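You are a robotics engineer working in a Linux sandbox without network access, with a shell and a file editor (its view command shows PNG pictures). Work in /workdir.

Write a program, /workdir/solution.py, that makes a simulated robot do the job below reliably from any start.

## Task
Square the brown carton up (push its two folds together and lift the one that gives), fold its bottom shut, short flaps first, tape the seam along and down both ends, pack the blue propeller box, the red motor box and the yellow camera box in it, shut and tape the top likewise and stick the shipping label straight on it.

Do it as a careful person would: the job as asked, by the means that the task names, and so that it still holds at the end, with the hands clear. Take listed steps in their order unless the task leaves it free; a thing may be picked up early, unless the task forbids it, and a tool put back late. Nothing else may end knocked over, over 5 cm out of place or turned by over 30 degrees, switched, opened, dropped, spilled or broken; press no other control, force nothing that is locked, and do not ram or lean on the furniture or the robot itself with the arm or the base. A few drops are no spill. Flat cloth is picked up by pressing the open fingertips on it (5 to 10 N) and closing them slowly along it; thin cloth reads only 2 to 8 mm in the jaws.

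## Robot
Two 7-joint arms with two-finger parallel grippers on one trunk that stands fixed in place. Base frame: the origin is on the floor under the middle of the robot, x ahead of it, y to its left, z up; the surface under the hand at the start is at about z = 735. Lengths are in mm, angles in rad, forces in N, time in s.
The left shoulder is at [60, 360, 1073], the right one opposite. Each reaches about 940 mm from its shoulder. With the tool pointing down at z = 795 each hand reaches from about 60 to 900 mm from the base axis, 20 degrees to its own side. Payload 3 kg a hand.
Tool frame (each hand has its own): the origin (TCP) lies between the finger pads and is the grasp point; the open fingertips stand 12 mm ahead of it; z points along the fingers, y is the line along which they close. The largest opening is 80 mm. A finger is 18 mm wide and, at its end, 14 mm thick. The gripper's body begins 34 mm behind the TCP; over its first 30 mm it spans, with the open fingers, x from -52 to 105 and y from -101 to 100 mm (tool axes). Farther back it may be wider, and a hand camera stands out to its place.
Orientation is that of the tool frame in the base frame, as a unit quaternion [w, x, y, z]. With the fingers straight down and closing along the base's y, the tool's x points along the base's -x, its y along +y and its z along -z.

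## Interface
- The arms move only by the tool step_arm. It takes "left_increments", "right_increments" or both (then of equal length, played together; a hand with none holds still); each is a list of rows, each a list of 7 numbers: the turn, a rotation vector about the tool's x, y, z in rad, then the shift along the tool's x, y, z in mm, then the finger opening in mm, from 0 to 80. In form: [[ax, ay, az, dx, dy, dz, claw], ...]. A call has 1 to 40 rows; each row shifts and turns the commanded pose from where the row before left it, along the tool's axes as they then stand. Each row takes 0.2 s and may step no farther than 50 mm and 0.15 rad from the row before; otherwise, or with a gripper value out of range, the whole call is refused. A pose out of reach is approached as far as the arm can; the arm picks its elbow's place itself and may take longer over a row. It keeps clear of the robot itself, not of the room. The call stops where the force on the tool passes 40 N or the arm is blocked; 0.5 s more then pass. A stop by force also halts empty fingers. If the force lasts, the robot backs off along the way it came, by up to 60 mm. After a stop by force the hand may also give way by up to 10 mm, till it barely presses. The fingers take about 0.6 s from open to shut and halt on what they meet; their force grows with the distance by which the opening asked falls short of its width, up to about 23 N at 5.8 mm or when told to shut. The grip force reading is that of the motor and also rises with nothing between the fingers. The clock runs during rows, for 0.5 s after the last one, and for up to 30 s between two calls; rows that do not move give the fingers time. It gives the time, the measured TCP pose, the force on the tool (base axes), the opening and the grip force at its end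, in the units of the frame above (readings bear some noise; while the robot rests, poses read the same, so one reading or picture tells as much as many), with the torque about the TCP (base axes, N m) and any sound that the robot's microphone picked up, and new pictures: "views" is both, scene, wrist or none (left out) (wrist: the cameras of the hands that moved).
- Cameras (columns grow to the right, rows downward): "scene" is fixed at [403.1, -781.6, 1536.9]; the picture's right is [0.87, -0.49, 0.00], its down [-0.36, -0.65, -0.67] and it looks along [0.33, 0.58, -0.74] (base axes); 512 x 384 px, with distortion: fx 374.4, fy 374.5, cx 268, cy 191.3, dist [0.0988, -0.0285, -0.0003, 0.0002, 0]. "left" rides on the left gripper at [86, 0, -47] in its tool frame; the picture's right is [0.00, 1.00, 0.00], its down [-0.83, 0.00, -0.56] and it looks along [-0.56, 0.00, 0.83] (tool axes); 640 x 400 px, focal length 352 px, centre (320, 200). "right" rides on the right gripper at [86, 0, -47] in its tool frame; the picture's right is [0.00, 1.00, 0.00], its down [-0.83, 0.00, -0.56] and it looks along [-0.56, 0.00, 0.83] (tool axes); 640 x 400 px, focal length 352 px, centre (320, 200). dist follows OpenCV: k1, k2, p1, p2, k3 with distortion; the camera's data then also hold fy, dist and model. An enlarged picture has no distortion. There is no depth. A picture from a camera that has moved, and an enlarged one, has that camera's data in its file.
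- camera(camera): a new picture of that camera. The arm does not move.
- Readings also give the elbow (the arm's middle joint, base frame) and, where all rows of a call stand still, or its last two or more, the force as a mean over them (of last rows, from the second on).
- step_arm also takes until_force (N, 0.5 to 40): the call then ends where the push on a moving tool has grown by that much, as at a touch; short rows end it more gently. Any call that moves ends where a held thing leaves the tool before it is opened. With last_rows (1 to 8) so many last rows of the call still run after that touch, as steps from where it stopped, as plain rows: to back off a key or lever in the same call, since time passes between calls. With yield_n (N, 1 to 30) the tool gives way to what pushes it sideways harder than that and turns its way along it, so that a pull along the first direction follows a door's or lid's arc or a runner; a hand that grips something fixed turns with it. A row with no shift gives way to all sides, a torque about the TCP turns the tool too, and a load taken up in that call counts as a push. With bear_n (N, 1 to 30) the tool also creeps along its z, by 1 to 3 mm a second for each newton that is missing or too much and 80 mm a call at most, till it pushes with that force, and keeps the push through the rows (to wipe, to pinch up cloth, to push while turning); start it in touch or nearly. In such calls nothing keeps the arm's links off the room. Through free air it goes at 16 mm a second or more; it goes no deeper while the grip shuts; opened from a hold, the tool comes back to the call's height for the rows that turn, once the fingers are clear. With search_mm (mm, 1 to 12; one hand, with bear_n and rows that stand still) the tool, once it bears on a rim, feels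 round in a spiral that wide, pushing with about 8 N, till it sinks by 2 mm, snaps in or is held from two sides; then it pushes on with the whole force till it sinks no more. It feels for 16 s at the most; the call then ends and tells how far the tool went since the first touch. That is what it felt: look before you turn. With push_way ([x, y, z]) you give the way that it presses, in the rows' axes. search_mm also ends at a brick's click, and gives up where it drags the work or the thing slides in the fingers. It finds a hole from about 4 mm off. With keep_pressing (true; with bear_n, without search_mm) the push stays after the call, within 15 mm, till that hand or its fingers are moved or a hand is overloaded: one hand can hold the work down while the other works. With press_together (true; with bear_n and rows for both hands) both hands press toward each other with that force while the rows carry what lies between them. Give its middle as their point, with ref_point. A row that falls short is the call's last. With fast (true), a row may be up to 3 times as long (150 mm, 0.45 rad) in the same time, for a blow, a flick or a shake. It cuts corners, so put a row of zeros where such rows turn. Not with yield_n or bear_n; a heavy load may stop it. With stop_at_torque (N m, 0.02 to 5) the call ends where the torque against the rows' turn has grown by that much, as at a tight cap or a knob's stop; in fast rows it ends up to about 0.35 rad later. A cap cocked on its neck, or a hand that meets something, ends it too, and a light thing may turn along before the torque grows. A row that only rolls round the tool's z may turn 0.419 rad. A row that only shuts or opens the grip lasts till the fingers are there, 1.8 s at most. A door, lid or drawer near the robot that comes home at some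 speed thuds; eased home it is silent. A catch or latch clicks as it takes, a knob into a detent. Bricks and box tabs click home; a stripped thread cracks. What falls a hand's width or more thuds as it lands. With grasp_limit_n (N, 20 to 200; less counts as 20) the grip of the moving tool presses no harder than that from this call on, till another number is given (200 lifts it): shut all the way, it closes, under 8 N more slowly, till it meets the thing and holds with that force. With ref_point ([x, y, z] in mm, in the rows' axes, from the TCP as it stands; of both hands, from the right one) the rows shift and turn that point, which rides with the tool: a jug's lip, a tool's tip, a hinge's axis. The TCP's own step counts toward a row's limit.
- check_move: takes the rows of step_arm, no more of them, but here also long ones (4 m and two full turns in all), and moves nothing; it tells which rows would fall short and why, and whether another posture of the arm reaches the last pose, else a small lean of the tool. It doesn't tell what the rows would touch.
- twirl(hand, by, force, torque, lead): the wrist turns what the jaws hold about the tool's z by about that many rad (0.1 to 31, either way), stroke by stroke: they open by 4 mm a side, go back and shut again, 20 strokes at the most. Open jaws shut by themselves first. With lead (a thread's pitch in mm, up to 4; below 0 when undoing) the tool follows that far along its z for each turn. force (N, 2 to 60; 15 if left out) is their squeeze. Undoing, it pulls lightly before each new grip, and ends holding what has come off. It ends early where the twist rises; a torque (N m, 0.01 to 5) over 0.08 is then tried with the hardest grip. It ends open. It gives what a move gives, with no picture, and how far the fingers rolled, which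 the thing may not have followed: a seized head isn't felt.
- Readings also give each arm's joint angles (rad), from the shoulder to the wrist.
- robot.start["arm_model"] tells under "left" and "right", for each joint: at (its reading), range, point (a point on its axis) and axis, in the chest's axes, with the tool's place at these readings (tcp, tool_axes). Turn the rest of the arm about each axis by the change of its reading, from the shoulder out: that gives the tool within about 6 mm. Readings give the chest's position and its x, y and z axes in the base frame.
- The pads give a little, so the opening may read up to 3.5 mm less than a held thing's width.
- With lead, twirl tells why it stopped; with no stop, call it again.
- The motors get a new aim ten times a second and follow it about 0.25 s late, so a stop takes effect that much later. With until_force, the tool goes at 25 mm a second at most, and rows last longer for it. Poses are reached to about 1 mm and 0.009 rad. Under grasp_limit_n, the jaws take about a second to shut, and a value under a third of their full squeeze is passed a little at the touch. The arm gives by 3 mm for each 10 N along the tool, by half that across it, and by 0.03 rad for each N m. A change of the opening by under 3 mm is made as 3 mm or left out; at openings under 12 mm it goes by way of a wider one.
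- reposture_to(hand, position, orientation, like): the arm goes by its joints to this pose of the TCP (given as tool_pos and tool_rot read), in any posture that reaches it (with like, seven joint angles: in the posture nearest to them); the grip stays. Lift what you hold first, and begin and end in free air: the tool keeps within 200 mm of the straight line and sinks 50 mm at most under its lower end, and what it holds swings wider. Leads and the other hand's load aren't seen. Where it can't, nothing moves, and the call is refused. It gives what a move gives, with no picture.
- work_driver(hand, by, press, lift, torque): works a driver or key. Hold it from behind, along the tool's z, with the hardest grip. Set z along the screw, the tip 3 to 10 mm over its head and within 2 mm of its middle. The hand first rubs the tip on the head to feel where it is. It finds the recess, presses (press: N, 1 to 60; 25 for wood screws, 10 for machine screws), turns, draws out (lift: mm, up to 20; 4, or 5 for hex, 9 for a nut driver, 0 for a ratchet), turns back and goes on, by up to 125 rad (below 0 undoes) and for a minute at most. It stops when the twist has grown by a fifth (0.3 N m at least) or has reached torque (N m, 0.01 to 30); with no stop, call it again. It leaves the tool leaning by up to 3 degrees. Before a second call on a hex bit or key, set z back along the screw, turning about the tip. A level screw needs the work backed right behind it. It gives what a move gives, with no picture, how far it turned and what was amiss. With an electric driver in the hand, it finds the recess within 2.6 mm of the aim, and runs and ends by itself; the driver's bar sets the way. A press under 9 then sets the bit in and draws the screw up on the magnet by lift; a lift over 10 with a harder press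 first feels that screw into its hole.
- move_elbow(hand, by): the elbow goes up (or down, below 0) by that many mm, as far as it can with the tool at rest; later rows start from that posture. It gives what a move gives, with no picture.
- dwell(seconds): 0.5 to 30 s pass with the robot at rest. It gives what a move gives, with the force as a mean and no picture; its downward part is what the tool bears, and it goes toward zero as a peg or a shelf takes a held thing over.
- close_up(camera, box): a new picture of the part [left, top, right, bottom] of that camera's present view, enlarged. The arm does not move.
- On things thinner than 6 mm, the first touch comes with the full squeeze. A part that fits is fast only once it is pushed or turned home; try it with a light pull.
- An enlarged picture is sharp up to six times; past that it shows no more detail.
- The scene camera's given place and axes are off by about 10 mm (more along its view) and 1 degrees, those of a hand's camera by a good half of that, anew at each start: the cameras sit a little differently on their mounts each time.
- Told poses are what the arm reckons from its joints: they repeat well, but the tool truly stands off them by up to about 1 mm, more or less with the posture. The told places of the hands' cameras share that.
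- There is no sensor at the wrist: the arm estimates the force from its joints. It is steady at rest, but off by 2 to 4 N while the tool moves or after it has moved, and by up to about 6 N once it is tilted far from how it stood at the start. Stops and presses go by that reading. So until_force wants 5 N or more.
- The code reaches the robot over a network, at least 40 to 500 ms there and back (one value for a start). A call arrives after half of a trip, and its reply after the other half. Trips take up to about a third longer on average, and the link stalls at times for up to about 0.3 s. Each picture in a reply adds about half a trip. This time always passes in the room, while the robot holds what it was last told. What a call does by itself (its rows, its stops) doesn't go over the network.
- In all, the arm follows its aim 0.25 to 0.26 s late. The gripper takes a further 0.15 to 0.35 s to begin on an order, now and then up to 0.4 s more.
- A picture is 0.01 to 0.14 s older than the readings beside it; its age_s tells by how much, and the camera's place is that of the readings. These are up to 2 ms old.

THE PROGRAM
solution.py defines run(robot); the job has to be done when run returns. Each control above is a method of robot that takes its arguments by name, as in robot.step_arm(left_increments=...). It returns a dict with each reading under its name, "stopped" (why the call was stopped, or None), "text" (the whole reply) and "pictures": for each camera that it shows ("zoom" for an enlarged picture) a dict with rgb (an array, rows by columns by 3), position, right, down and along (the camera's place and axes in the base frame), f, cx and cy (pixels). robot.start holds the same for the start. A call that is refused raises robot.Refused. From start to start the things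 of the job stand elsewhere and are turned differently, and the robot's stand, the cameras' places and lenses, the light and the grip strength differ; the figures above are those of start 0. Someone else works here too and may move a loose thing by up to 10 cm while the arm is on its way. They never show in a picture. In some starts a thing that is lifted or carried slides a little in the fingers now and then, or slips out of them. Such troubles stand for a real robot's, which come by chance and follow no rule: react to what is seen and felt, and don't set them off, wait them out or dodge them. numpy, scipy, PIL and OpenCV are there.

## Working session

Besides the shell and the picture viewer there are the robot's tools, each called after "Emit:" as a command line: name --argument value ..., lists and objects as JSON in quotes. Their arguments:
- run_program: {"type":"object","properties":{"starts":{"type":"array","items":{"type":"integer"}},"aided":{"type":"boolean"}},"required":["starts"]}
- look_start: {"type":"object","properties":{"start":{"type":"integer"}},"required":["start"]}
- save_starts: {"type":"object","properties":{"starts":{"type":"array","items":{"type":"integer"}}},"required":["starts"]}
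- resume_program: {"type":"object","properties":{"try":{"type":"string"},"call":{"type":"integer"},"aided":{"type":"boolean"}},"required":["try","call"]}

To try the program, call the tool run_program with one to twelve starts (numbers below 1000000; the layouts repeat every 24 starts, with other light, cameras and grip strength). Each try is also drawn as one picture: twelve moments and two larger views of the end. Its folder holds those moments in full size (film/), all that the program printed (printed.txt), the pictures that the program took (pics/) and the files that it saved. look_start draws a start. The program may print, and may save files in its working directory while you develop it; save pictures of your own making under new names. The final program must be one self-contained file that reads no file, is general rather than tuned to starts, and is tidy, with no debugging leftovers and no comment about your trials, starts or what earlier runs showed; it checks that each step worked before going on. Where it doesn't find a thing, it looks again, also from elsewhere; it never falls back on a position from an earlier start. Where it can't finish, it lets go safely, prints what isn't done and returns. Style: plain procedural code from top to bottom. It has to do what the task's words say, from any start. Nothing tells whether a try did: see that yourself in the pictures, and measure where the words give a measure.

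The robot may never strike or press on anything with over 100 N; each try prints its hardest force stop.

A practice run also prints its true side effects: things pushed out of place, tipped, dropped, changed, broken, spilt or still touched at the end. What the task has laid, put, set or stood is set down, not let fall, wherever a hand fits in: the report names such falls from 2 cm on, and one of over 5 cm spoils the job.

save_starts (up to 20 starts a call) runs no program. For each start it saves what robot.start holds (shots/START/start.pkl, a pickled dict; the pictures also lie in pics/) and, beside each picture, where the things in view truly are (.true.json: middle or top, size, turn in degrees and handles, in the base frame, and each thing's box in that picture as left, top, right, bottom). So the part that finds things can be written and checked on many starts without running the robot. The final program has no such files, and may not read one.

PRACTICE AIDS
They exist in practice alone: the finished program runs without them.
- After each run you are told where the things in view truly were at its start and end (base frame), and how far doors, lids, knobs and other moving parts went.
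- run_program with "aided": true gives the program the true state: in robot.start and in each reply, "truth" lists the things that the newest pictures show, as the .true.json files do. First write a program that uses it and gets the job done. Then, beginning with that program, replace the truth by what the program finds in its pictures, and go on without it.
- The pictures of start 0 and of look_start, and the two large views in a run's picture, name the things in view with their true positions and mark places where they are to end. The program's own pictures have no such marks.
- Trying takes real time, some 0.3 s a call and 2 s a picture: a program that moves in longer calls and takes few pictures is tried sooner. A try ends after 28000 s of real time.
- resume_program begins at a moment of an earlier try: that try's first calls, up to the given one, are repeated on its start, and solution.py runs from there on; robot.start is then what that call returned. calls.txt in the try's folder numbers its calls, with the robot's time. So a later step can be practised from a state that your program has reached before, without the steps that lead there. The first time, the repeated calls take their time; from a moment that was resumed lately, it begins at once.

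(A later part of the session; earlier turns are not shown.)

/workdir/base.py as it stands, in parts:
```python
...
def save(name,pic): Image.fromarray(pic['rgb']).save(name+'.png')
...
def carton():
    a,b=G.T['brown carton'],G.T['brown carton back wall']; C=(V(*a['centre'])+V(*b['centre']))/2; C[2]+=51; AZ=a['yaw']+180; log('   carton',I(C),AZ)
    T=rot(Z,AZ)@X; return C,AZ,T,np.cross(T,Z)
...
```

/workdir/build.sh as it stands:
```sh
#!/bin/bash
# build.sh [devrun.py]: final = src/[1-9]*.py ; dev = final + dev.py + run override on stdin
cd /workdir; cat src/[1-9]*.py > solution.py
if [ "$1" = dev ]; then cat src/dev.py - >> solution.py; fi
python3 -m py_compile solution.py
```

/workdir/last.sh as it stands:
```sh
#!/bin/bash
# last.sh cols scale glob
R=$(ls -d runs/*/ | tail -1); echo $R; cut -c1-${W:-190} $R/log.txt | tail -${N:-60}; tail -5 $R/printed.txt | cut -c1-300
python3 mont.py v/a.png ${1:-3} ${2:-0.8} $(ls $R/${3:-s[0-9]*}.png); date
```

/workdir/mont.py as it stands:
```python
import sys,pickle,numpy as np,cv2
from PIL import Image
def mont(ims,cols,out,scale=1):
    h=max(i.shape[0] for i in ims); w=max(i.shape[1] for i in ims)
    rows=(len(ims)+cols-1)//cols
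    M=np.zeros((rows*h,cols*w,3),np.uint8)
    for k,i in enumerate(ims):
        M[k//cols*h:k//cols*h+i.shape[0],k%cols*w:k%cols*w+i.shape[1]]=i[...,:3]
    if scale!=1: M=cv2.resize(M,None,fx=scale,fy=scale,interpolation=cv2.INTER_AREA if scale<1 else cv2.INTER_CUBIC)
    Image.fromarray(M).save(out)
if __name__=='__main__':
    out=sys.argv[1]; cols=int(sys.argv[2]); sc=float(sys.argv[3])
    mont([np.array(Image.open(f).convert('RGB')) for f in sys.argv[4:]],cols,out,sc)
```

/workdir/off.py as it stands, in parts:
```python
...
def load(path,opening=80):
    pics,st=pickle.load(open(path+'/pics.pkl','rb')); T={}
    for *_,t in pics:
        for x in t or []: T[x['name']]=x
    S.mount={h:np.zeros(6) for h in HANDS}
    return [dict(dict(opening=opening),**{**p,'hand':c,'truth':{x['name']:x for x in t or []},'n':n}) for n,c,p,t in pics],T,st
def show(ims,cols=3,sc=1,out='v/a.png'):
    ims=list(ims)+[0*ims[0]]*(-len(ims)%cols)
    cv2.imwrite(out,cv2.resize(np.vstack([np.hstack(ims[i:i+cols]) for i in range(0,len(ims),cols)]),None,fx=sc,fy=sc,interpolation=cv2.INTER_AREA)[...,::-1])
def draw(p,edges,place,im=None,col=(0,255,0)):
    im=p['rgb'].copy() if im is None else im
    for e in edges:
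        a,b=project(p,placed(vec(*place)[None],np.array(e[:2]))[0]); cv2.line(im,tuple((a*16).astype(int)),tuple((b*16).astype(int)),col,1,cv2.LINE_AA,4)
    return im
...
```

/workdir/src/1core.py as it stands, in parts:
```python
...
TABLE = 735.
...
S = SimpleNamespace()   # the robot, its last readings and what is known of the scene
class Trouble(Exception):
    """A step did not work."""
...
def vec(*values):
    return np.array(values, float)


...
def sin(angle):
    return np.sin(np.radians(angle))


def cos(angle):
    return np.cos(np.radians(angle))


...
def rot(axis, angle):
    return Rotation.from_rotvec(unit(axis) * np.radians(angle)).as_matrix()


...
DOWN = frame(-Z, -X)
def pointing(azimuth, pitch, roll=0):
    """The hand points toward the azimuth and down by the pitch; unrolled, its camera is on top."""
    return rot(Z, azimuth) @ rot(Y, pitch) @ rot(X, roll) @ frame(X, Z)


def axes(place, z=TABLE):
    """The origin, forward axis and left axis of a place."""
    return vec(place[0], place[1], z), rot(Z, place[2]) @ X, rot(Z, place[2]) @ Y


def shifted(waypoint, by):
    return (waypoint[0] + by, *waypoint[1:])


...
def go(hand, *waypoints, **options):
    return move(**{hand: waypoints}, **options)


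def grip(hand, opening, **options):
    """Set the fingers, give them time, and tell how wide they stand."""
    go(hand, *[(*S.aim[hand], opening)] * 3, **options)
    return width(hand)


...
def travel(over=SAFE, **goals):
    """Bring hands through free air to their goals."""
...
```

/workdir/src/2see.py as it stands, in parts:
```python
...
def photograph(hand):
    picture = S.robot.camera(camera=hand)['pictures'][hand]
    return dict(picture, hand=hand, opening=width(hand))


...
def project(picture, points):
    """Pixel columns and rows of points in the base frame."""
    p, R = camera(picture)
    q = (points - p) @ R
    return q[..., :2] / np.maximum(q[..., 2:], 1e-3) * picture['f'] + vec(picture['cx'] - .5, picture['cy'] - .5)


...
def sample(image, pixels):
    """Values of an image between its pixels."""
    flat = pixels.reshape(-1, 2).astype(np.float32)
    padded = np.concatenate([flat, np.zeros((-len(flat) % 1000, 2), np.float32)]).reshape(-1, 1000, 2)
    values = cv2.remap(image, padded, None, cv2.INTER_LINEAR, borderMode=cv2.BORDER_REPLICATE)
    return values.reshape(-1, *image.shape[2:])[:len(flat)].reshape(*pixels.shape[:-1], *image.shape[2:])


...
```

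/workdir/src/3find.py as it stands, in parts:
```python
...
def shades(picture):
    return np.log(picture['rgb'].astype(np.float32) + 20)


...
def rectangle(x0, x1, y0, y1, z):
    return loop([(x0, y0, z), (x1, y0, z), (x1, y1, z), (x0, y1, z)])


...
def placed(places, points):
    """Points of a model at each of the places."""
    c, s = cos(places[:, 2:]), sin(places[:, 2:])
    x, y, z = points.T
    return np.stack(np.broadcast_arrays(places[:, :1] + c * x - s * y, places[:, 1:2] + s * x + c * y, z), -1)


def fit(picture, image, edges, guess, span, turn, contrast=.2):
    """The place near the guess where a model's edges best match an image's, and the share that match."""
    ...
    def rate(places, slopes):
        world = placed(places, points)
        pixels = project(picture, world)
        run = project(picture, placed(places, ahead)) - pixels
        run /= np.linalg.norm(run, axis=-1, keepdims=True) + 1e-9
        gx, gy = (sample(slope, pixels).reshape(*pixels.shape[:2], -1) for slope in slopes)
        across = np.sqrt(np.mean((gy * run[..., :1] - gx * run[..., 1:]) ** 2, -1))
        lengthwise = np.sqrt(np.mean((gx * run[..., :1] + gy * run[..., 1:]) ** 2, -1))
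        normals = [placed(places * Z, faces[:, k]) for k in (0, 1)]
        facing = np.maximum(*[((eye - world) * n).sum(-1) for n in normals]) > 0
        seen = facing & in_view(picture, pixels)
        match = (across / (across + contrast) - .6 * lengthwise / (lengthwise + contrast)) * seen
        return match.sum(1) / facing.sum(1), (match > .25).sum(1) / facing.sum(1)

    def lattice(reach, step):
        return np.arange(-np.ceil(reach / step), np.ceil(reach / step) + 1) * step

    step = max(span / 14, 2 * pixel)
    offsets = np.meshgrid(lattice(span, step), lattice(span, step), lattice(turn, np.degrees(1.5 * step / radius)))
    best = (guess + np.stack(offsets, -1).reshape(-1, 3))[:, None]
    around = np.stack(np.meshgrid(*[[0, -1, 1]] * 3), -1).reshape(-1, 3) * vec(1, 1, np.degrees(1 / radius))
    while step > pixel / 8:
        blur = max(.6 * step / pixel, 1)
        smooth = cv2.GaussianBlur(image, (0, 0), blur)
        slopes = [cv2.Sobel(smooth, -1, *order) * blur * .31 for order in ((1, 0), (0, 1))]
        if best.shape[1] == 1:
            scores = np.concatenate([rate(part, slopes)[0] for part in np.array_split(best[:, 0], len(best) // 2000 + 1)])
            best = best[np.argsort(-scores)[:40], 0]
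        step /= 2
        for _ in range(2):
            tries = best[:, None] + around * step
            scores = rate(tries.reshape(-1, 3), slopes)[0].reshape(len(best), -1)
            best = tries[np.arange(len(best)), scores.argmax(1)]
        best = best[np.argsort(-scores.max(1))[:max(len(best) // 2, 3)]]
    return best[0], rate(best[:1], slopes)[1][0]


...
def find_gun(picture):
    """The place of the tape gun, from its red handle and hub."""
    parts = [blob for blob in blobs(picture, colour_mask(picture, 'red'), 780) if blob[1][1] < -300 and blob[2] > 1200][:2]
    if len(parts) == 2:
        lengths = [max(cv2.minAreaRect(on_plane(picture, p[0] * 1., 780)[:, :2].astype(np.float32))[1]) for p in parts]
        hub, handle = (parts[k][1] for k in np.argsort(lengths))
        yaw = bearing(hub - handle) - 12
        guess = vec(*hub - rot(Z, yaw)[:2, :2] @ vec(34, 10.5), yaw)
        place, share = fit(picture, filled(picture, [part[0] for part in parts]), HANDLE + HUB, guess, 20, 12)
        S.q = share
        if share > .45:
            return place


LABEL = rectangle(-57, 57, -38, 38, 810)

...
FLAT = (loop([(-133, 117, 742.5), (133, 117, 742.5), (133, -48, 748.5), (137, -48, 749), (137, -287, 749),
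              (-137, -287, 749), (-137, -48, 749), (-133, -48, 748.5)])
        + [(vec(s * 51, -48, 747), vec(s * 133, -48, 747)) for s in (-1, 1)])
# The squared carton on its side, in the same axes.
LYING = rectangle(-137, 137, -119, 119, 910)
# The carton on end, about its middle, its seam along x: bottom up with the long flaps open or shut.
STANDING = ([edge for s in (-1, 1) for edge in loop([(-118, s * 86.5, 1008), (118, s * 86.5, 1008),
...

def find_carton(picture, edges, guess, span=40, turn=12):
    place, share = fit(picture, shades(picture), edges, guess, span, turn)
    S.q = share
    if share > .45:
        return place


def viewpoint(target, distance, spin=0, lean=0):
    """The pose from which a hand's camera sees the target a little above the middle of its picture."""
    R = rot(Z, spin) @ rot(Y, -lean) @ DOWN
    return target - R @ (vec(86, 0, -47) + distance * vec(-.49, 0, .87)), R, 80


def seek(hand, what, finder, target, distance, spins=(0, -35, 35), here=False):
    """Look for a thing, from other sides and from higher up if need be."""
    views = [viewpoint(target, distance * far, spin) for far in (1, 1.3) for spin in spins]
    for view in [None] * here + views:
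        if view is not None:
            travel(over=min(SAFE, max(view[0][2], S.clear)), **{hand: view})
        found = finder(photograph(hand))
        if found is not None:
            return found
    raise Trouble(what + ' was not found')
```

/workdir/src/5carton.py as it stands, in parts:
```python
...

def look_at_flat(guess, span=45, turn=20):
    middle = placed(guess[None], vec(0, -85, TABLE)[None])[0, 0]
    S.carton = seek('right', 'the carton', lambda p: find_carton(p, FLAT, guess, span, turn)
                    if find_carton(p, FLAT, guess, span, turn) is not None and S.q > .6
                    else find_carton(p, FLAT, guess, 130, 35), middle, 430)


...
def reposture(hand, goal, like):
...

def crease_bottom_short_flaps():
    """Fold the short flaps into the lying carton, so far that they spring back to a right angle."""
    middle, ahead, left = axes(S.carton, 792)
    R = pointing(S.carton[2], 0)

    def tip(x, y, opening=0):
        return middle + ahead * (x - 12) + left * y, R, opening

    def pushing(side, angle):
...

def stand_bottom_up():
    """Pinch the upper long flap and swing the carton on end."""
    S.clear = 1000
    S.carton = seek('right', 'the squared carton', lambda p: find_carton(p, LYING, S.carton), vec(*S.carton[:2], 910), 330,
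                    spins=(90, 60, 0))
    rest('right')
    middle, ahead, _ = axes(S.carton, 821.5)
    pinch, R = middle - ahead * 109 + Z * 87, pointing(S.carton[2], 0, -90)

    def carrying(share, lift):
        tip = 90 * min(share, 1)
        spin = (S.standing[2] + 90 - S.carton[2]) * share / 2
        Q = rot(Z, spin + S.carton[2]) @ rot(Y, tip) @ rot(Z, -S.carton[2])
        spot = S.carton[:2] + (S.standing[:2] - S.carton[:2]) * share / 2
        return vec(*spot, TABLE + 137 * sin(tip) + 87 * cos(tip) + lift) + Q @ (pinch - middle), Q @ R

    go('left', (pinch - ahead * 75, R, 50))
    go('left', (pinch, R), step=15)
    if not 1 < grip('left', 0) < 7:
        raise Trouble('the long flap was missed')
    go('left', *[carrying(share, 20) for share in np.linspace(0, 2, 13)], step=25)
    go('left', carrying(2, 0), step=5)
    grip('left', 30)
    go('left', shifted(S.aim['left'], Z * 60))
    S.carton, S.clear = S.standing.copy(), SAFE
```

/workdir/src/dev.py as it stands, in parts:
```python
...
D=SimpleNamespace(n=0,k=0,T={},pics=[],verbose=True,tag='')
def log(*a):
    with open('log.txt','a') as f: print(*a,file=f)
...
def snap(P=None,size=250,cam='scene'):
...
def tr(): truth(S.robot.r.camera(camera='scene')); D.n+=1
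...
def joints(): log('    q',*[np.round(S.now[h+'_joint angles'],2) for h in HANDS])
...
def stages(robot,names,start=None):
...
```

Emit:
resume_program --try "037_start19" --call 58 --aided true

```text
start 19: the program ran to its end; ended at 196 s after 42 calls; force stops 0; side effects: order carton right is still touched; order carton back is still touched; picture: runs/038_start19/film.png
truly, at the start (base frame, mm): brown carton middle [684.0, -137.0, 737.0], turned -121.0 degrees; blue propeller box middle [490.0, 69.0, 750.0], turned 89.0 degrees; brown carton inside top [646.0, -114.0, 823.0], turned -121.0 degrees; red motor box middle [598.0, 295.0, 752.0], turned -165.0 degrees; yellow camera box middle [572.0, 103.0, 752.0], turned -160.0 degrees; shipping label middle [752.0, 120.0, 810.0], turned -97.0 degrees; brown carton back bottom flap middle [515.0, -233.0, 747.0], turned to 0.0 degrees (shut 90.0, open 0.0); brown carton right bottom flap middle [500.0, -265.0, 740.0], turned to -0.0 degrees (shut 90.0, open 0.0); brown carton back wall middle [596.0, -282.0, 747.0], turned to 178.0 degrees (shut 90.0, open 0.0); label feeder middle [778.0, 117.0, 772.0], turned -97.0 degrees; brown carton right wall middle [577.0, -312.0, 740.0], turned to 2.0 degrees (shut 90.0, open 0.0); brown carton front bottom flap middle [604.0, -88.0, 737.0], turned to 0.0 degrees (shut 90.0, open 0.0); brown carton left bottom flap middle [625.0, -60.0, 744.0], turned to 0.0 degrees (shut 90.0, open 0.0); brown carton left wall middle [702.0, -107.0, 744.0], turned to 2.0 degrees (shut 90.0, open 0.0); brown carton back top flap middle [676.0, -331.0, 747.0], turned to 0.0 degrees (shut 90.0, open 0.0); brown carton right top flap middle [654.0, -359.0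, 740.0], turned to -0.0 degrees (shut 90.0, open 0.0)
truly, at the end (base frame, mm): brown carton middle [574.0, -98.0, 737.0], turned -103.0 degrees; blue propeller box middle [564.0, 403.0, 750.0], turned 180.0 degrees; red motor box middle [598.0, 295.0, 752.0], turned -165.0 degrees; yellow camera box middle [729.0, 266.0, 752.0], turned -180.0 degrees; shipping label middle [752.0, 120.0, 810.0], turned -97.0 degrees; brown carton back wall middle [576.0, -90.0, 910.0], turned to 87.2 degrees (shut 90.0, open 0.0); brown carton front bottom flap middle [482.0, -78.0, 737.0], turned to 0.1 degrees (shut 90.0, open 0.0); brown carton right wall middle [548.0, -213.0, 824.0], turned to 92.8 degrees (shut 90.0, open 0.0); brown carton back bottom flap middle [484.0, -69.0, 912.0], turned to -2.9 degrees (shut 90.0, open 0.0); brown carton back top flap middle [667.0, -110.0, 910.0], turned to 0.0 degrees (shut 90.0, open 0.0); brown carton left bottom flap middle [536.0, -3.0, 825.0], turned to 76.0 degrees (shut 90.0, open 0.0); brown carton right bottom flap middle [460.0, -193.0, 823.0], turned to -0.0 degrees (shut 90.0, open 0.0); brown carton right top flap middle [636.0, -233.0, 823.0], turned to -0.0 degrees (shut 90.0, open 0.0); brown carton left wall middle [601.0, 25.0, 823.0], turned to 92.8 degrees (shut 90.0, open 0.0); brown carton front top flap middle [665.0, -119.0, 737.0], turned to 0.1 degrees (shut 90.0, open 0.0); brown carton left top flap middle [689.0, 5.0, 824.0], turned to 0.0 degrees (shut 90.0, open 0.0)
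truly, parts that move: brown carton back bottom flap turns from 90 (shut) to 0 (open) degrees: 0 at the start, -5.2 to 0 on the way, -2.9 at the end; brown carton right bottom flap turns from 90 (shut) to 0 (open) degrees: -0 at the start, -0 to -0 on the way, -0 at the end; brown carton back wall turns from 90 (shut) to 0 (open) degrees: 178 at the start, 87 to 178 on the way, 87.2 at the end; brown carton right wall turns from 90 (shut) to 0 (open) degrees: 2 at the start, 2 to 93 on the way, 92.8 at the end; brown carton front bottom flap turns from 90 (shut) to 0 (open) degrees: 0 at the start, 0 to 0.2 on the way, 0.1 at the end; brown carton left bottom flap turns from 90 (shut) to 0 (open) degrees: 0 at the start, 0 to 80.1 on the way, 76 at the end; brown carton left wall turns from 90 (shut) to 0 (open) degrees: 2 at the start, 2 to 93 on the way, 92.8 at the end; brown carton back top flap turns from 90 (shut) to 0 (open) degrees: 0 at the start, 0 to 0 on the way, 0 at the end
```

```bash
cd /workdir; W=260 ./last.sh 1 1
```

```text
runs/038_start19/
#59 r(546,-169,924) e(2,0,9) F(-3,-2,17) g80  
    T (548,-94,737,-90,0) lW=92
#61 l(353,103,902) e(0,0,2) F(1,0,1) g0  
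    q [ 0.5  -0.15  0.24  2.76  0.06  0.53 -0.1 ] [ 0.8   0.15 -0.44  2.33  0.24  0.65  0.2 ]
#62 l(352,102,900) e(-1,0,0) F(-2,-1,-1) g0  
    q [ 1.13  0.22  0.1   2.84 -1.92  1.56 -0.09] [ 0.8   0.15 -0.44  2.33  0.24  0.65  0.2 ]
#63 l(370,52,792) e(0,0,0) F(-1,-1,-1) g0  
    T (548,-94,737,-90,0) lW=92
#65 l(439,52,792) e(0,0,0) F(-3,0,-1) g0  
#66 l(434,39,792) e(0,1,0) F(-1,1,-1) g0  
    T (548,-94,737,-90,0) lbF=9 lW=92
#68 l(432,24,793) e(1,2,1) F(-2,4,0) g0  
    T (547,-95,737,-89,0) lbF=18 lW=92
#70 l(435,9,793) e(2,2,1) F(-1,4,1) g0  
    T (545,-96,737,-89,0) lbF=33 lW=93
#72 l(441,-6,792) e(1,2,0) F(-3,4,-2) g0  
    T (544,-96,737,-88,0) lbF=48 lW=93
#74 l(452,-20,792) e(0,2,0) F(-3,2,-1) g0  
    T (544,-96,737,-88,0) lbF=63 lW=93
#76 l(467,-28,792) e(-1,2,0) F(-6,5,0) g0  
    T (545,-97,737,-88,0) bbF=-3 lbF=76 lW=93
   snap s01
    T (545,-97,737,-88,0) bbF=-3 lbF=76 lW=93
#79 l(483,-30,792) e(-2,4,0) F(-9,12,3) g0  
    T (555,-100,737,-92,0) bbF=-4 lbF=78 lW=93
#81 l(492,-30,792) e(-4,4,0) F(-11,12,4) g0  
    T (560,-102,737,-95,0) bbF=-5 lbF=79 lW=93
#83 l(504,-28,791) e(-3,4,-1) F(-10,11,3) g0  
    T (567,-103,737,-98,0) bbF=-5 lbF=80 lW=93
#85 l(516,-24,792) e(-1,2,0) F(-7,8,1) g0  
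    T (575,-102,737,-103,0) bbF=-5 lbF=80 lW=93
#87 l(409,-24,792) e(1,1,0) F(-1,-1,-1) g0  
    T (574,-98,737,-103,0) bbF=-3 lbF=77 lW=93
395 -245 every row is in reach
395 -265 left hand would fall short: row 2 (row 2: the arm would meet the robot's body; short by 21.0 mm and 0.0 rad; no clear posture reaches the last pose from here; it does with the tool turned by [0.0, 0.0, -0.262] rad about the base axes)
395 -285 left hand would fall short: row 2 (row 2: the arm would meet the robot's body; short by 41.0 mm and 0.0 rad; no clear posture reaches the last pose from here; it does with the tool turned by [0.0, 0.0, -0.262] rad about the base axes)
410 -245 every row is in reach
410 -265 left hand would fall short: row 2 (row 2: the arm would meet the robot's body; short by 8.0 mm and 0.0 rad; no clear posture reaches the last pose from here; it does with the tool turned by [0.0, 0.0, -0.262] rad about the base axes)
410 -285 left hand would fall short: row 2 (row 2: the arm would meet the robot's body; short by 27.0 mm and 0.0 rad; no clear posture reaches the last pose from here; it does with the tool turned by [0.0, 0.0, -0.262] rad about the base axes)
430 -245 every row is in reach
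430 -265 every row is in reach
430 -285 every row is in reach
450 -245 every row is in reach
450 -265 every row is in reach
450 -285 every row is in reach
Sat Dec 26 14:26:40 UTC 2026
```

```bash
cd /workdir
./build.sh dev <<'E'
def test():
    middle, ahead, left = axes(S.carton, 820)
    go('right',S.aim['right']); tr()
    for v in (viewpoint(middle+left*100,380,-90,10),viewpoint(middle-ahead*60+left*30,400,-50,12),viewpoint(middle-ahead*70+left*20,380,-35,12),viewpoint(middle-ahead*90,330,-20,15)):
        try:
            travel(over=950,left=v); joints()
        except Trouble as e: log(e)
        D.k+=1; Image.fromarray(photograph('left')['rgb']).save('s%02d.png'%D.k)
def run(robot): stages(robot,[test],'/workdir/runs/037_start19/mark_square_up.pkl')
E
```

```text
(no output)
```

Emit:
resume_program --try "037_start19" --call 58 --aided true

```text
start 19: the program ran to its end; ended at 170 s after 10 calls; force stops 0; side effects: order carton right is still touched; order carton back is still touched; picture: runs/039_start19/film.png
truly, at the start (base frame, mm): brown carton middle [684.0, -137.0, 737.0], turned -121.0 degrees; blue propeller box middle [490.0, 69.0, 750.0], turned 89.0 degrees; brown carton inside top [646.0, -114.0, 823.0], turned -121.0 degrees; red motor box middle [598.0, 295.0, 752.0], turned -165.0 degrees; yellow camera box middle [572.0, 103.0, 752.0], turned -160.0 degrees; shipping label middle [752.0, 120.0, 810.0], turned -97.0 degrees; brown carton back bottom flap middle [515.0, -233.0, 747.0], turned to 0.0 degrees (shut 90.0, open 0.0); brown carton right bottom flap middle [500.0, -265.0, 740.0], turned to -0.0 degrees (shut 90.0, open 0.0); brown carton back wall middle [596.0, -282.0, 747.0], turned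 to 178.0 degrees (shut 90.0, open 0.0); label feeder middle [778.0, 117.0, 772.0], turned -97.0 degrees; brown carton right wall middle [577.0, -312.0, 740.0], turned to 2.0 degrees (shut 90.0, open 0.0); brown carton front bottom flap middle [604.0, -88.0, 737.0], turned to 0.0 degrees (shut 90.0, open 0.0); brown carton left bottom flap middle [625.0, -60.0, 744.0], turned to 0.0 degrees (shut 90.0, open 0.0); brown carton left wall middle [702.0, -107.0, 744.0], turned to 2.0 degrees (shut 90.0, open 0.0); brown carton back top flap middle [676.0, -331.0, 747.0], turned to 0.0 degrees (shut 90.0, open 0.0); brown carton right top flap middle [654.0, -359.0, 740.0], turned to -0.0 degrees (shut 90.0, open 0.0)
truly, at the end (base frame, mm): brown carton middle [548.0, -94.0, 737.0], turned -90.0 degrees; blue propeller box middle [564.0, 403.0, 750.0], turned 180.0 degrees; brown carton inside top [503.0, -94.0, 823.0], turned -90.0 degrees; red motor box middle [598.0, 295.0, 752.0], turned -165.0 degrees; yellow camera box middle [729.0, 266.0, 752.0], turned -180.0 degrees; shipping label middle [752.0, 120.0, 810.0], turned -97.0 degrees; brown carton back wall middle [548.0, -87.0, 910.0], turned to 87.6 degrees (shut 90.0, open 0.0); brown carton right wall middle [547.0, -212.0, 824.0], turned to 92.4 degrees (shut 90.0, open 0.0); brown carton back bottom flap middle [454.0, -86.0, 910.0], turned to 0.0 degrees (shut 90.0, open 0.0); brown carton back top flap middle [642.0, -87.0, 910.0], turned to 0.0 degrees (shut 90.0, open 0.0); brown carton right bottom flap middle [457.0, -212.0, 823.0], turned to -0.0 degrees (shut 90.0, open 0.0); brown carton right top flap middle [637.0, -213.0, 823.0], turned to -0.0 degrees (shut 90.0, open 0.0); brown carton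 front bottom flap middle [454.0, -94.0, 737.0], turned to 0.1 degrees (shut 90.0, open 0.0); brown carton front top flap middle [642.0, -95.0, 737.0], turned to 0.2 degrees (shut 90.0, open 0.0); brown carton left wall middle [549.0, 31.0, 824.0], turned to 92.4 degrees (shut 90.0, open 0.0); brown carton left bottom flap middle [459.0, 32.0, 824.0], turned to 0.0 degrees (shut 90.0, open 0.0)
truly, parts that move: brown carton back bottom flap turns from 90 (shut) to 0 (open) degrees: 0 at the start, 0 to 0 on the way, 0 at the end; brown carton right bottom flap turns from 90 (shut) to 0 (open) degrees: -0 at the start, -0 to -0 on the way, -0 at the end; brown carton back wall turns from 90 (shut) to 0 (open) degrees: 178 at the start, 87.6 to 178 on the way, 87.6 at the end; brown carton right wall turns from 90 (shut) to 0 (open) degrees: 2 at the start, 2 to 92.4 on the way, 92.4 at the end; brown carton front bottom flap turns from 90 (shut) to 0 (open) degrees: 0 at the start, 0 to 0.1 on the way, 0.1 at the end; brown carton left bottom flap turns from 90 (shut) to 0 (open) degrees: 0 at the start, 0 to 0 on the way, 0 at the end; brown carton left wall turns from 90 (shut) to 0 (open) degrees: 2 at the start, 2 to 92.4 on the way, 92.4 at the end; brown carton back top flap turns from 90 (shut) to 0 (open) degrees: 0 at the start, 0 to 0 on the way, 0 at the end
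```

```bash
cd /workdir; W=260 ./last.sh 2 1
```

```text
runs/039_start19/
#59 r(546,-169,924) e(2,0,9) F(-3,-2,17) g80  
    T (548,-94,737,-90,0) lW=92
#61 l(547,152,1084) e(0,1,2) F(0,1,0) g80  
    q [ 0.27 -0.09  0.09  2.16  0.21  1.02 -1.32] [ 0.8   0.15 -0.44  2.33  0.24  0.65  0.2 ]
#63 l(376,64,1093) e(0,1,2) F(0,1,1) g80  
    q [ 0.36 -0.51  0.36  2.55  0.27  0.88 -0.32] [ 0.8   0.15 -0.44  2.33  0.24  0.65  0.2 ]
#65 l(348,14,1079) e(1,1,2) F(1,0,1) g80  
    q [ 0.32 -0.47  0.54  2.52  0.26  0.83  0.08] [ 0.8   0.15 -0.44  2.33  0.24  0.65  0.2 ]
#67 l(329,-49,1035) e(1,1,3) F(0,0,1) g80  
    q [ 0.19 -0.32  0.83  2.48  0.12  0.67  0.59] [ 0.8   0.15 -0.44  2.33  0.24  0.65  0.2 ]
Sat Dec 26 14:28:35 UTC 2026
```

View /workdir/v/a.png

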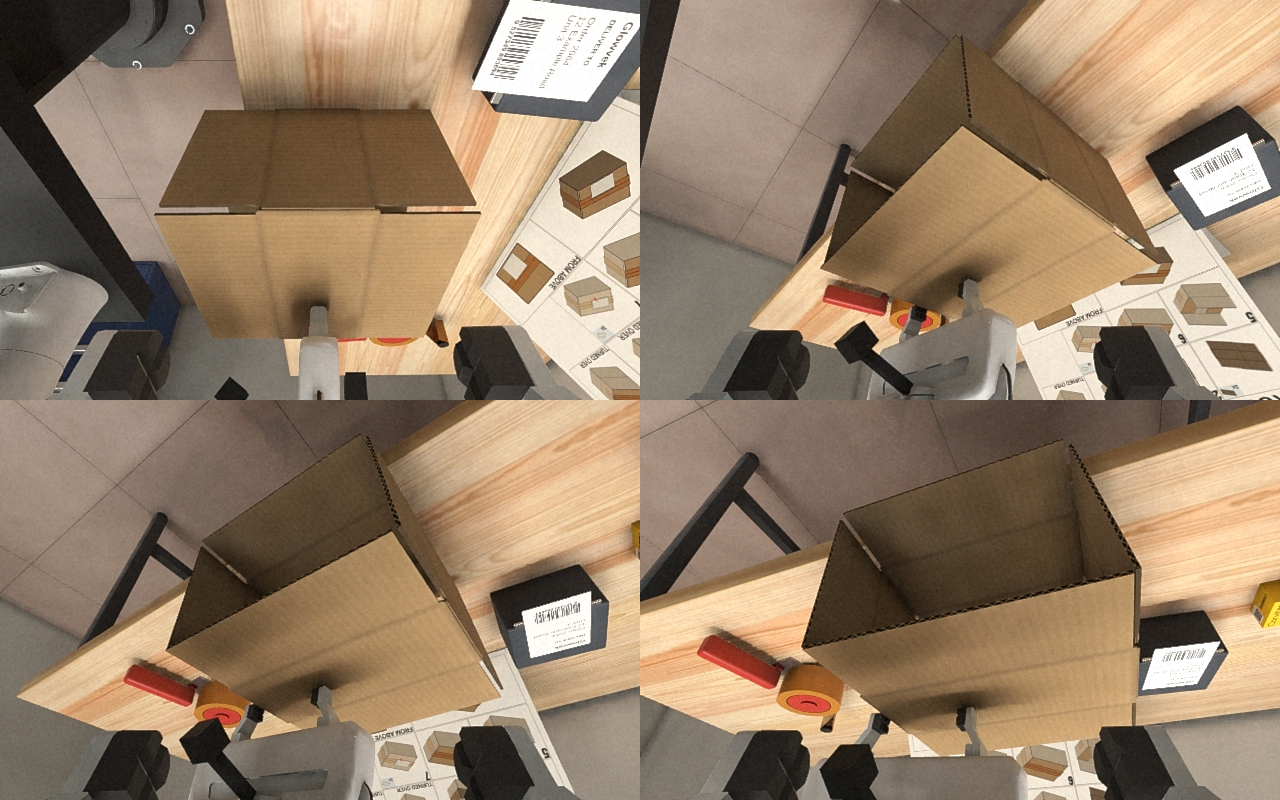

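```bash
cd /workdir; python3 - <<'E'
import re
s=open('src/3find.py').read()
s=s.replace('''    """Points of a model at each of the places."""
    c, s = cos(places[:, 2:]), sin(places[:, 2:])
    x, y, z = points.T
''','''    """Points of a model at each of the places; a fourth number racks the model to its left by that angle."""
    c, s = cos(places[:, 2:3]), sin(places[:, 2:3])
    x, y, z = points.T
    y = y + (z - TABLE) * sin(places[:, 3:].sum(1, keepdims=True))
''')
s=s.replace("normals = [placed(places * Z, faces[:, k]) for k in (0, 1)]","normals = [placed(places[:, :3] * Z, faces[:, k]) for k in (0, 1)]")
s=s.replace('''    best = (guess + np.stack(offsets, -1).reshape(-1, 3))[:, None]
    around = np.stack(np.meshgrid(*[[0, -1, 1]] * 3), -1).reshape(-1, 3) * vec(1, 1, np.degrees(1 / radius))
''','''    size = len(guess)
    best = (guess + np.stack(offsets + [0 * offsets[0]], -1).reshape(-1, 4)[:, :size])[:, None]
    around = np.stack(np.meshgrid(*[[0, -1, 1]] * size), -1).reshape(-1, size) * vec(1, 1, *[57 / radius] * 2)[:size]
''')
s=s.replace("offsets = np.meshgrid(lattice(span, step), lattice(span, step), lattice(turn, np.degrees(1.5 * step / radius)))","offsets = [*np.meshgrid(lattice(span, step), lattice(span, step), lattice(turn, np.degrees(1.5 * step / radius)))]")
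s=s.replace("rate(tries.reshape(-1, 3), slopes)","rate(tries.reshape(-1, size), slopes)")
s=s.replace('''LYING = rectangle(-137, 137, -119, 119, 910)
''','''ROOF = rectangle(-137, 137, -119, 119, 910)
MOUTH = (ROOF + [(vec(-137, -119, 736), vec(-137, 119, 736))] * 2
         + [(vec(-133, s * 122, 741), vec(-133, s * 122, 905)) for s in (-1, 1)] * 2)
''')
open('src/3find.py','w').write(s)
E
cat > t.py <<'E'
exec(open('off.py').read())
P,T,st=load('runs/039_start19'); S.mount=st['mount']; ims=[]
for p in P[1:]:
    for g in ((545,-97,-1,0),(538,-110,3,0),(555,-85,-4,-2)):
        t=time.time(); pl,q=fit(p,shades(p),MOUTH,vec(*g),20,6); print(pl,q,time.time()-t)
    ims.append(draw(p,MOUTH,pl))
show(ims,2)
E
python3 t.py
```

```text
[548.07 -91.7   -0.56   0.4 ] 0.7844827586206896 1.8793463706970215
[547.97 -91.77  -0.58   0.4 ] 0.7844827586206896 1.7559294700622559
[547.94 -88.6   -0.48  -0.69] 0.7241379310344828 1.7922847270965576
[548.14 -92.42  -0.83   1.03] 0.7241379310344828 1.828658103942871
[548.08 -92.23  -0.87   0.92] 0.7241379310344828 2.139296770095825
[548.32 -87.88  -0.84  -0.76] 0.6293103448275862 1.9283690452575684
[547.3  -90.89  -0.13   1.09] 0.7586206896551724 1.4855499267578125
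[547.34 -90.87  -0.07   1.09] 0.7586206896551724 1.6193995475769043
[547.53 -84.77   0.04  -0.89] 0.603448275862069 1.735600471496582
```

View /workdir/v/a.png

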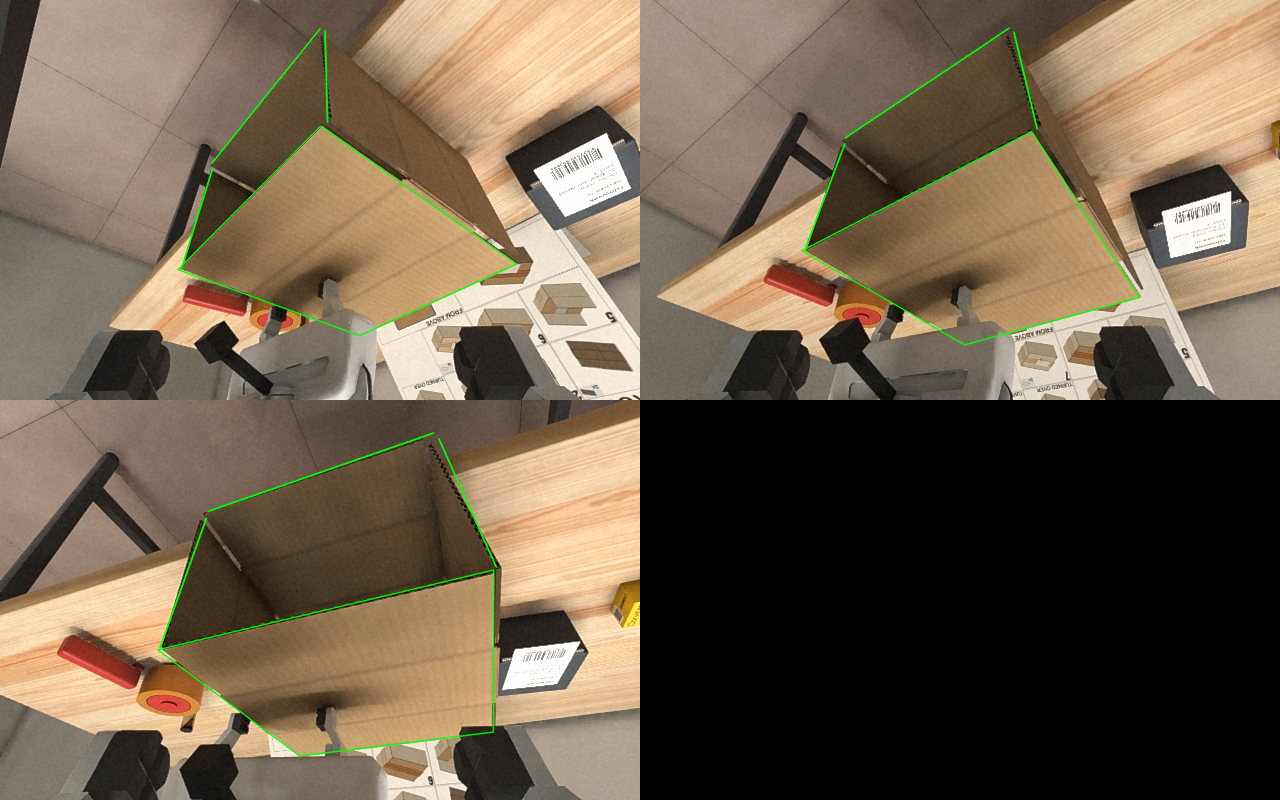

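```bash
cd /workdir; cat > t.py <<'E'
exec(open('off.py').read())
P,T,st=load('runs/039_start19'); S.mount=st['mount']; p=P[3]
for k,t in T.items():
    if 'carton' in k: print(k,t['centre'],t.get('size'))
xs=np.arange(-150,150,.25); zs=np.arange(925,720,-.25); G=np.stack(np.broadcast_arrays(548-133.,-94-xs[None,:],zs[:,None]),-1)
o=sample(p['rgb'],project(p,G)).copy(); g=o.copy()
for s in(-1,1):
    for w in (119.75,123.25):
        cv2.line(g,(int((150-s*w)*4),int((925-737)*4)),(int((150-s*w-7.2)*4),int((925-910)*4)),(0,255,0))
show([cv2.addWeighted(o,.6,g,.4,0)],1)
E
python3 t.py
```

```text
brown carton [548.0, -94.0, 737.0] [240.0, 101.0, 4.0]
brown carton back wall [548.0, -87.0, 910.0] None
brown carton right wall [547.0, -212.0, 824.0] None
brown carton back bottom flap [454.0, -86.0, 910.0] None
brown carton back top flap [642.0, -87.0, 910.0] None
brown carton right bottom flap [457.0, -212.0, 823.0] None
brown carton right top flap [637.0, -213.0, 823.0] None
brown carton front bottom flap [454.0, -94.0, 737.0] None
brown carton front top flap [642.0, -95.0, 737.0] None
brown carton left wall [549.0, 31.0, 824.0] None
brown carton left bottom flap [459.0, 32.0, 824.0] None
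brown carton left top flap [639.0, 31.0, 824.0] NoneTraceback (most recent call last):
  File "/workdir/t.py", line 4, in <module>
    if 'carton' in k: print(k,t['centre'],t.get('size'))
                              ~^^^^^^^^^^
KeyError: 'centre'
```

View /workdir/v/a.png

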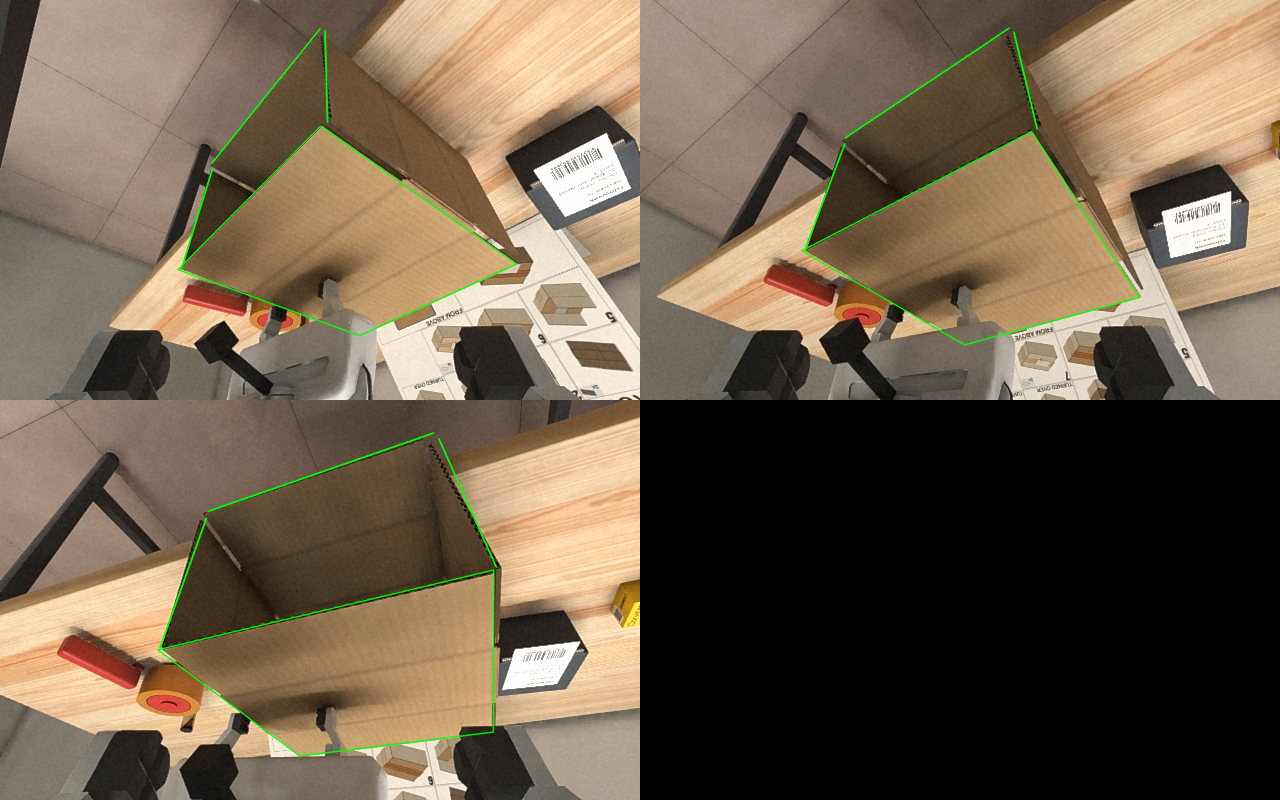

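```bash
cd /workdir; sed -i '3,4d' t.py; python3 t.py
```

```text
(no output)
```

View /workdir/v/a.png

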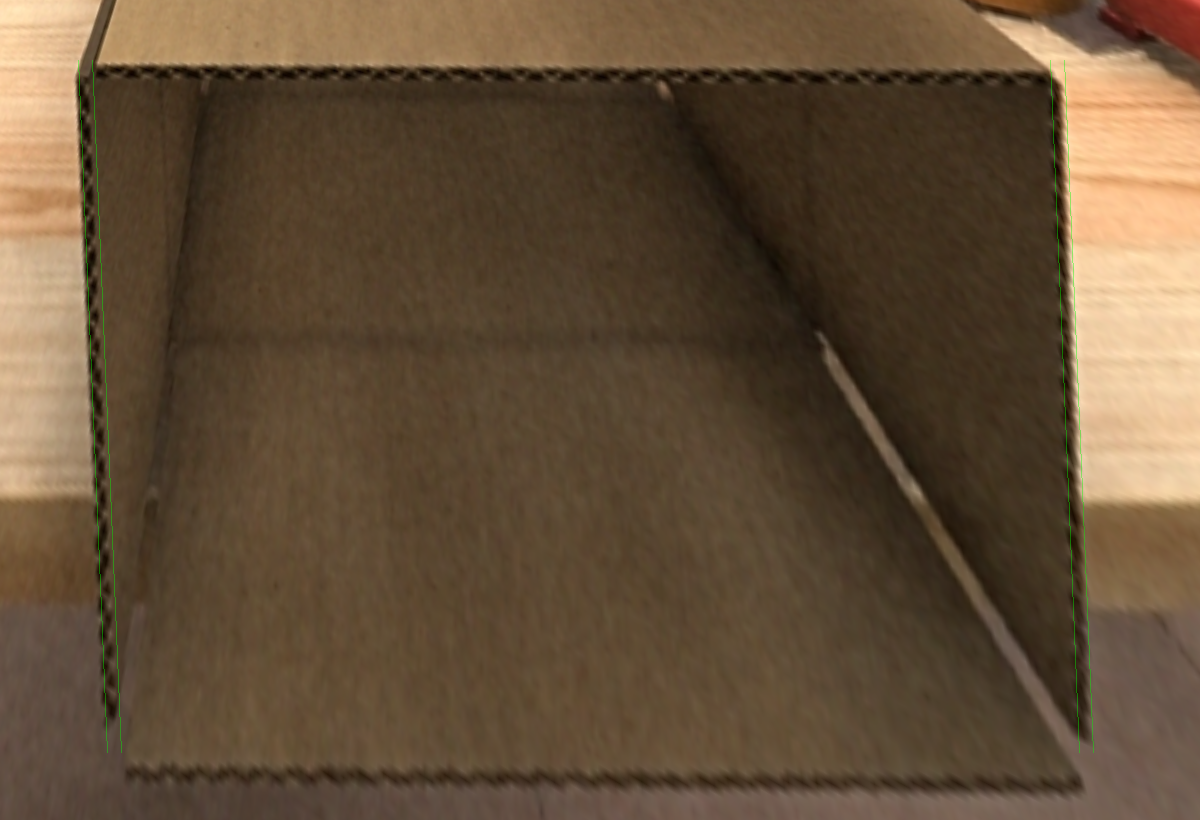

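```bash
cd /workdir; python3 - <<'E'
s=open('src/3find.py').read()
s=s.replace('''    """Points of a model at each of the places; a fourth number racks the model to its left by that angle."""
    c, s = cos(places[:, 2:3]), sin(places[:, 2:3])
    x, y, z = points.T
    y = y + (z - TABLE) * sin(places[:, 3:].sum(1, keepdims=True))
''','''    """Points of a model at each of the places."""
    c, s = cos(places[:, 2:]), sin(places[:, 2:])
    x, y, z = points.T
''')
s=s.replace("normals = [placed(places[:, :3] * Z, faces[:, k]) for k in (0, 1)]","normals = [placed(places * Z, faces[:, k]) for k in (0, 1)]")
s=s.replace('''    size = len(guess)
    best = (guess + np.stack(offsets + [0 * offsets[0]], -1).reshape(-1, 4)[:, :size])[:, None]
    around = np.stack(np.meshgrid(*[[0, -1, 1]] * size), -1).reshape(-1, size) * vec(1, 1, *[57 / radius] * 2)[:size]
''','''    best = (guess + np.stack(offsets, -1).reshape(-1, 3))[:, None]
    around = np.stack(np.meshgrid(*[[0, -1, 1]] * 3), -1).reshape(-1, 3) * vec(1, 1, np.degrees(1 / radius))
''')
s=s.replace("offsets = [*np.meshgrid(lattice(span, step), lattice(span, step), lattice(turn, np.degrees(1.5 * step / radius)))]","offsets = np.meshgrid(lattice(span, step), lattice(span, step), lattice(turn, np.degrees(1.5 * step / radius)))")
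s=s.replace("rate(tries.reshape(-1, size), slopes)","rate(tries.reshape(-1, 3), slopes)")
s=s.replace('''MOUTH = (ROOF + [(vec(-137, -119, 736), vec(-137, 119, 736))] * 2
         + [(vec(-133, s * 122, 741), vec(-133, s * 122, 905)) for s in (-1, 1)] * 2)
''','')
s=s.replace('ROOF = rectangle(-137, 137, -119, 119, 910)','ROOF = rectangle(-136, 136, -119, 119, 911)')
s=s.replace('''def viewpoint(''','''def find_rack(picture, roof):
    """How many mm the lying carton's roof stands to the left of its floor, from the slant of its mouth."""
    middle, ahead, left = axes(roof, 910)
    light, racks = shades(picture).mean(2), np.arange(-40, 40, .5)
    down, across = np.linspace(.08, .92, 60)[:, None, None], np.arange(113, 131, .5)[:, None]

    def sharpness(rack, side):
        points = middle - ahead * 133 + left * side * across - (Z * 173 + left * rack) * down
        return np.sum(np.diff(sample(light, project(picture, points)).mean(0)) ** 2)

    return racks[np.argmax([sharpness(rack, -1) * sharpness(rack, 1) for rack in racks])]


def viewpoint(''')
open('src/3find.py','w').write(s)
E
cat > t.py <<'E'
exec(open('off.py').read())
P,T,st=load('runs/039_start19'); S.mount=st['mount']; ims=[]
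for p in P[1:]:
    for g in ((545,-97,-1),(538,-110,3),(555,-75,-4)):
        t=time.time(); pl,q=fit(p,shades(p),ROOF,vec(*g),30,8); print(pl,q,find_rack(p,pl),time.time()-t)
E
python3 t.py
```

```text
[547.47 -89.71  -0.6 ] 0.6696428571428571 7.5 1.641038179397583
[547.45 -89.86  -0.63] 0.6696428571428571 7.5 1.408759593963623
[547.44 -89.72  -0.6 ] 0.6696428571428571 7.5 1.344848394393921
[547.54 -85.35  -0.61] 0.6875 7.5 1.1064491271972656
[547.51 -85.36  -0.63] 0.6785714285714286 7.5 1.0779662132263184
[547.57 -85.31  -0.61] 0.6875 7.5 1.0824921131134033
[547.54 -84.48  -0.27] 0.6964285714285714 7.5 1.0679371356964111
[547.58 -84.69  -0.43] 0.6964285714285714 7.5 1.065974235534668
[547.5  -84.51  -0.29] 0.7053571428571429 7.5 1.937509536743164
```

```bash
cd /workdir; python3 - <<'E'
s=open('src/5carton.py').read()
a=s.index('def crease_bottom_short_flaps'); b=s.index('def stand_bottom_up')
s=s[:a]+'''def true_up():
    """Look into the lying carton and slide its roof until the walls stand plumb."""
    middle, ahead, _ = axes(S.carton, 820)

    def finder(picture):
        roof = find_carton(picture, ROOF, S.carton, 35, 10)
        return None if roof is None else (roof, find_rack(picture, roof))

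    for attempt in range(3):
        roof, rack = seek('left', 'the squared carton', finder, middle - ahead * 90, 330, (-20, -35), 15, attempt > 0)
        left = axes(roof)[2]
        S.carton = roof - left * rack
        if abs(rack + 2) < 2:
            return
        go('right', shifted(S.aim['right'], -left * (rack + 2)), step=4)
    if abs(rack + 2) > 4:
        raise Trouble('the carton would not stand square')


def crease_bottom_short_flaps():
    """Fold the short flaps into the lying carton, so far that they spring back to a right angle."""
    middle, ahead, left = axes(S.carton, 792)

    def tip(x, y, opening=0, slant=0):
        R = pointing(S.carton[2] + slant, 0)
        return middle + ahead * x + left * y - R[:, 2] * 12, R, opening

    def pushing(side, angle):
        off, slant = 2 + 14 * abs(cos(angle)), min(angle - 60, 0) / 5 * (side < 0)
        return tip(-47 - 55 * cos(angle) - off * sin(angle), side * (118 - 55 * sin(angle) + off * cos(angle)), 0, slant)

    def crease(side):
        start = pushing(side, -15)
        go('left', shifted(start, -start[1][:, 2] * 50), start, step=25)
        go('left', *[pushing(side, angle) for angle in range(0, 136, 15)], step=10)
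        go('left', shifted(pushing(side, 135), -ahead * 40), tip(-145, side * 40), step=15)

    near = vec(S.edge - 110, S.carton[1] + 230, 960)
    travel(over=960, left=(near, rot(Z, -45) @ DOWN, 0))
    reposture('left', (near, tip(0, 0)[1]), [.9, .8, 0, 2.1, -2.3, 1.4, -.2])
    go('left', tip(-170, 170))
    crease(1)
    go('right', shifted(S.aim['right'], left * 5), step=4)
    crease(-1)
    go('left', tip(-145, 0, 80), tip(-145, 0, 80), tip(-145, 0, 80), tip(-40, 0, 80), step=25)
    go('left', tip(70, 0, 80), step=8)
    grip('left', 0)
    go('left', tip(-20, 0), tip(-170, 0), step=15)
    go('right', shifted(S.aim['right'], Z * 40 - left * 10), step=10)


'''+s[b:]
s=s.replace("find_carton(p, LYING, S.carton)","find_carton(p, ROOF, S.carton)")
s=s.replace('''    S.carton = seek('right', 'the carton', lambda p: find_carton(p, FLAT, guess, span, turn)
                    if find_carton(p, FLAT, guess, span, turn) is not None and S.q > .6
                    else find_carton(p, FLAT, guess, 130, 35), middle, 430)
''','''
    def finder(picture):
        place = find_carton(picture, FLAT, guess, 45, 20, least=.6)
        return find_carton(picture, FLAT, guess, 130, 35) if place is None else place

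    S.carton = seek('right', 'the carton', finder, middle, 430)
''').replace("def look_at_flat(guess, span=45, turn=20):","def look_at_flat(guess):")
open('src/5carton.py','w').write(s)
s=open('src/3find.py').read()
s=s.replace("def find_carton(picture, edges, guess, span=40, turn=12):","def find_carton(picture, edges, guess, span=40, turn=12, least=.45):").replace('''    S.q = share
    if share > .45:
        return place


def find_rack''','''    S.q = share
    if share > least:
        return place


def find_rack''')
s=s.replace("spins=(0, -35, 35), here=False):","spins=(0, -35, 35), lean=0, here=False):").replace("viewpoint(target, distance * far, spin)","viewpoint(target, distance * far, spin, lean)")
s=s.replace("ROOF = rectangle(-136, 136, -119, 119, 911)","ROOF = rectangle(-136, 136, -120, 120, 911)")
open('src/3find.py','w').write(s)
E
./build.sh dev <<'E'
def run(robot): stages(robot,['true_up','crease_bottom_short_flaps',lambda:snap([550,-90,820],250),'stand_bottom_up',lambda:snap([600,-130,850],280)],'/workdir/runs/037_start19/mark_square_up.pkl')
E
```

```text
(no output)
```

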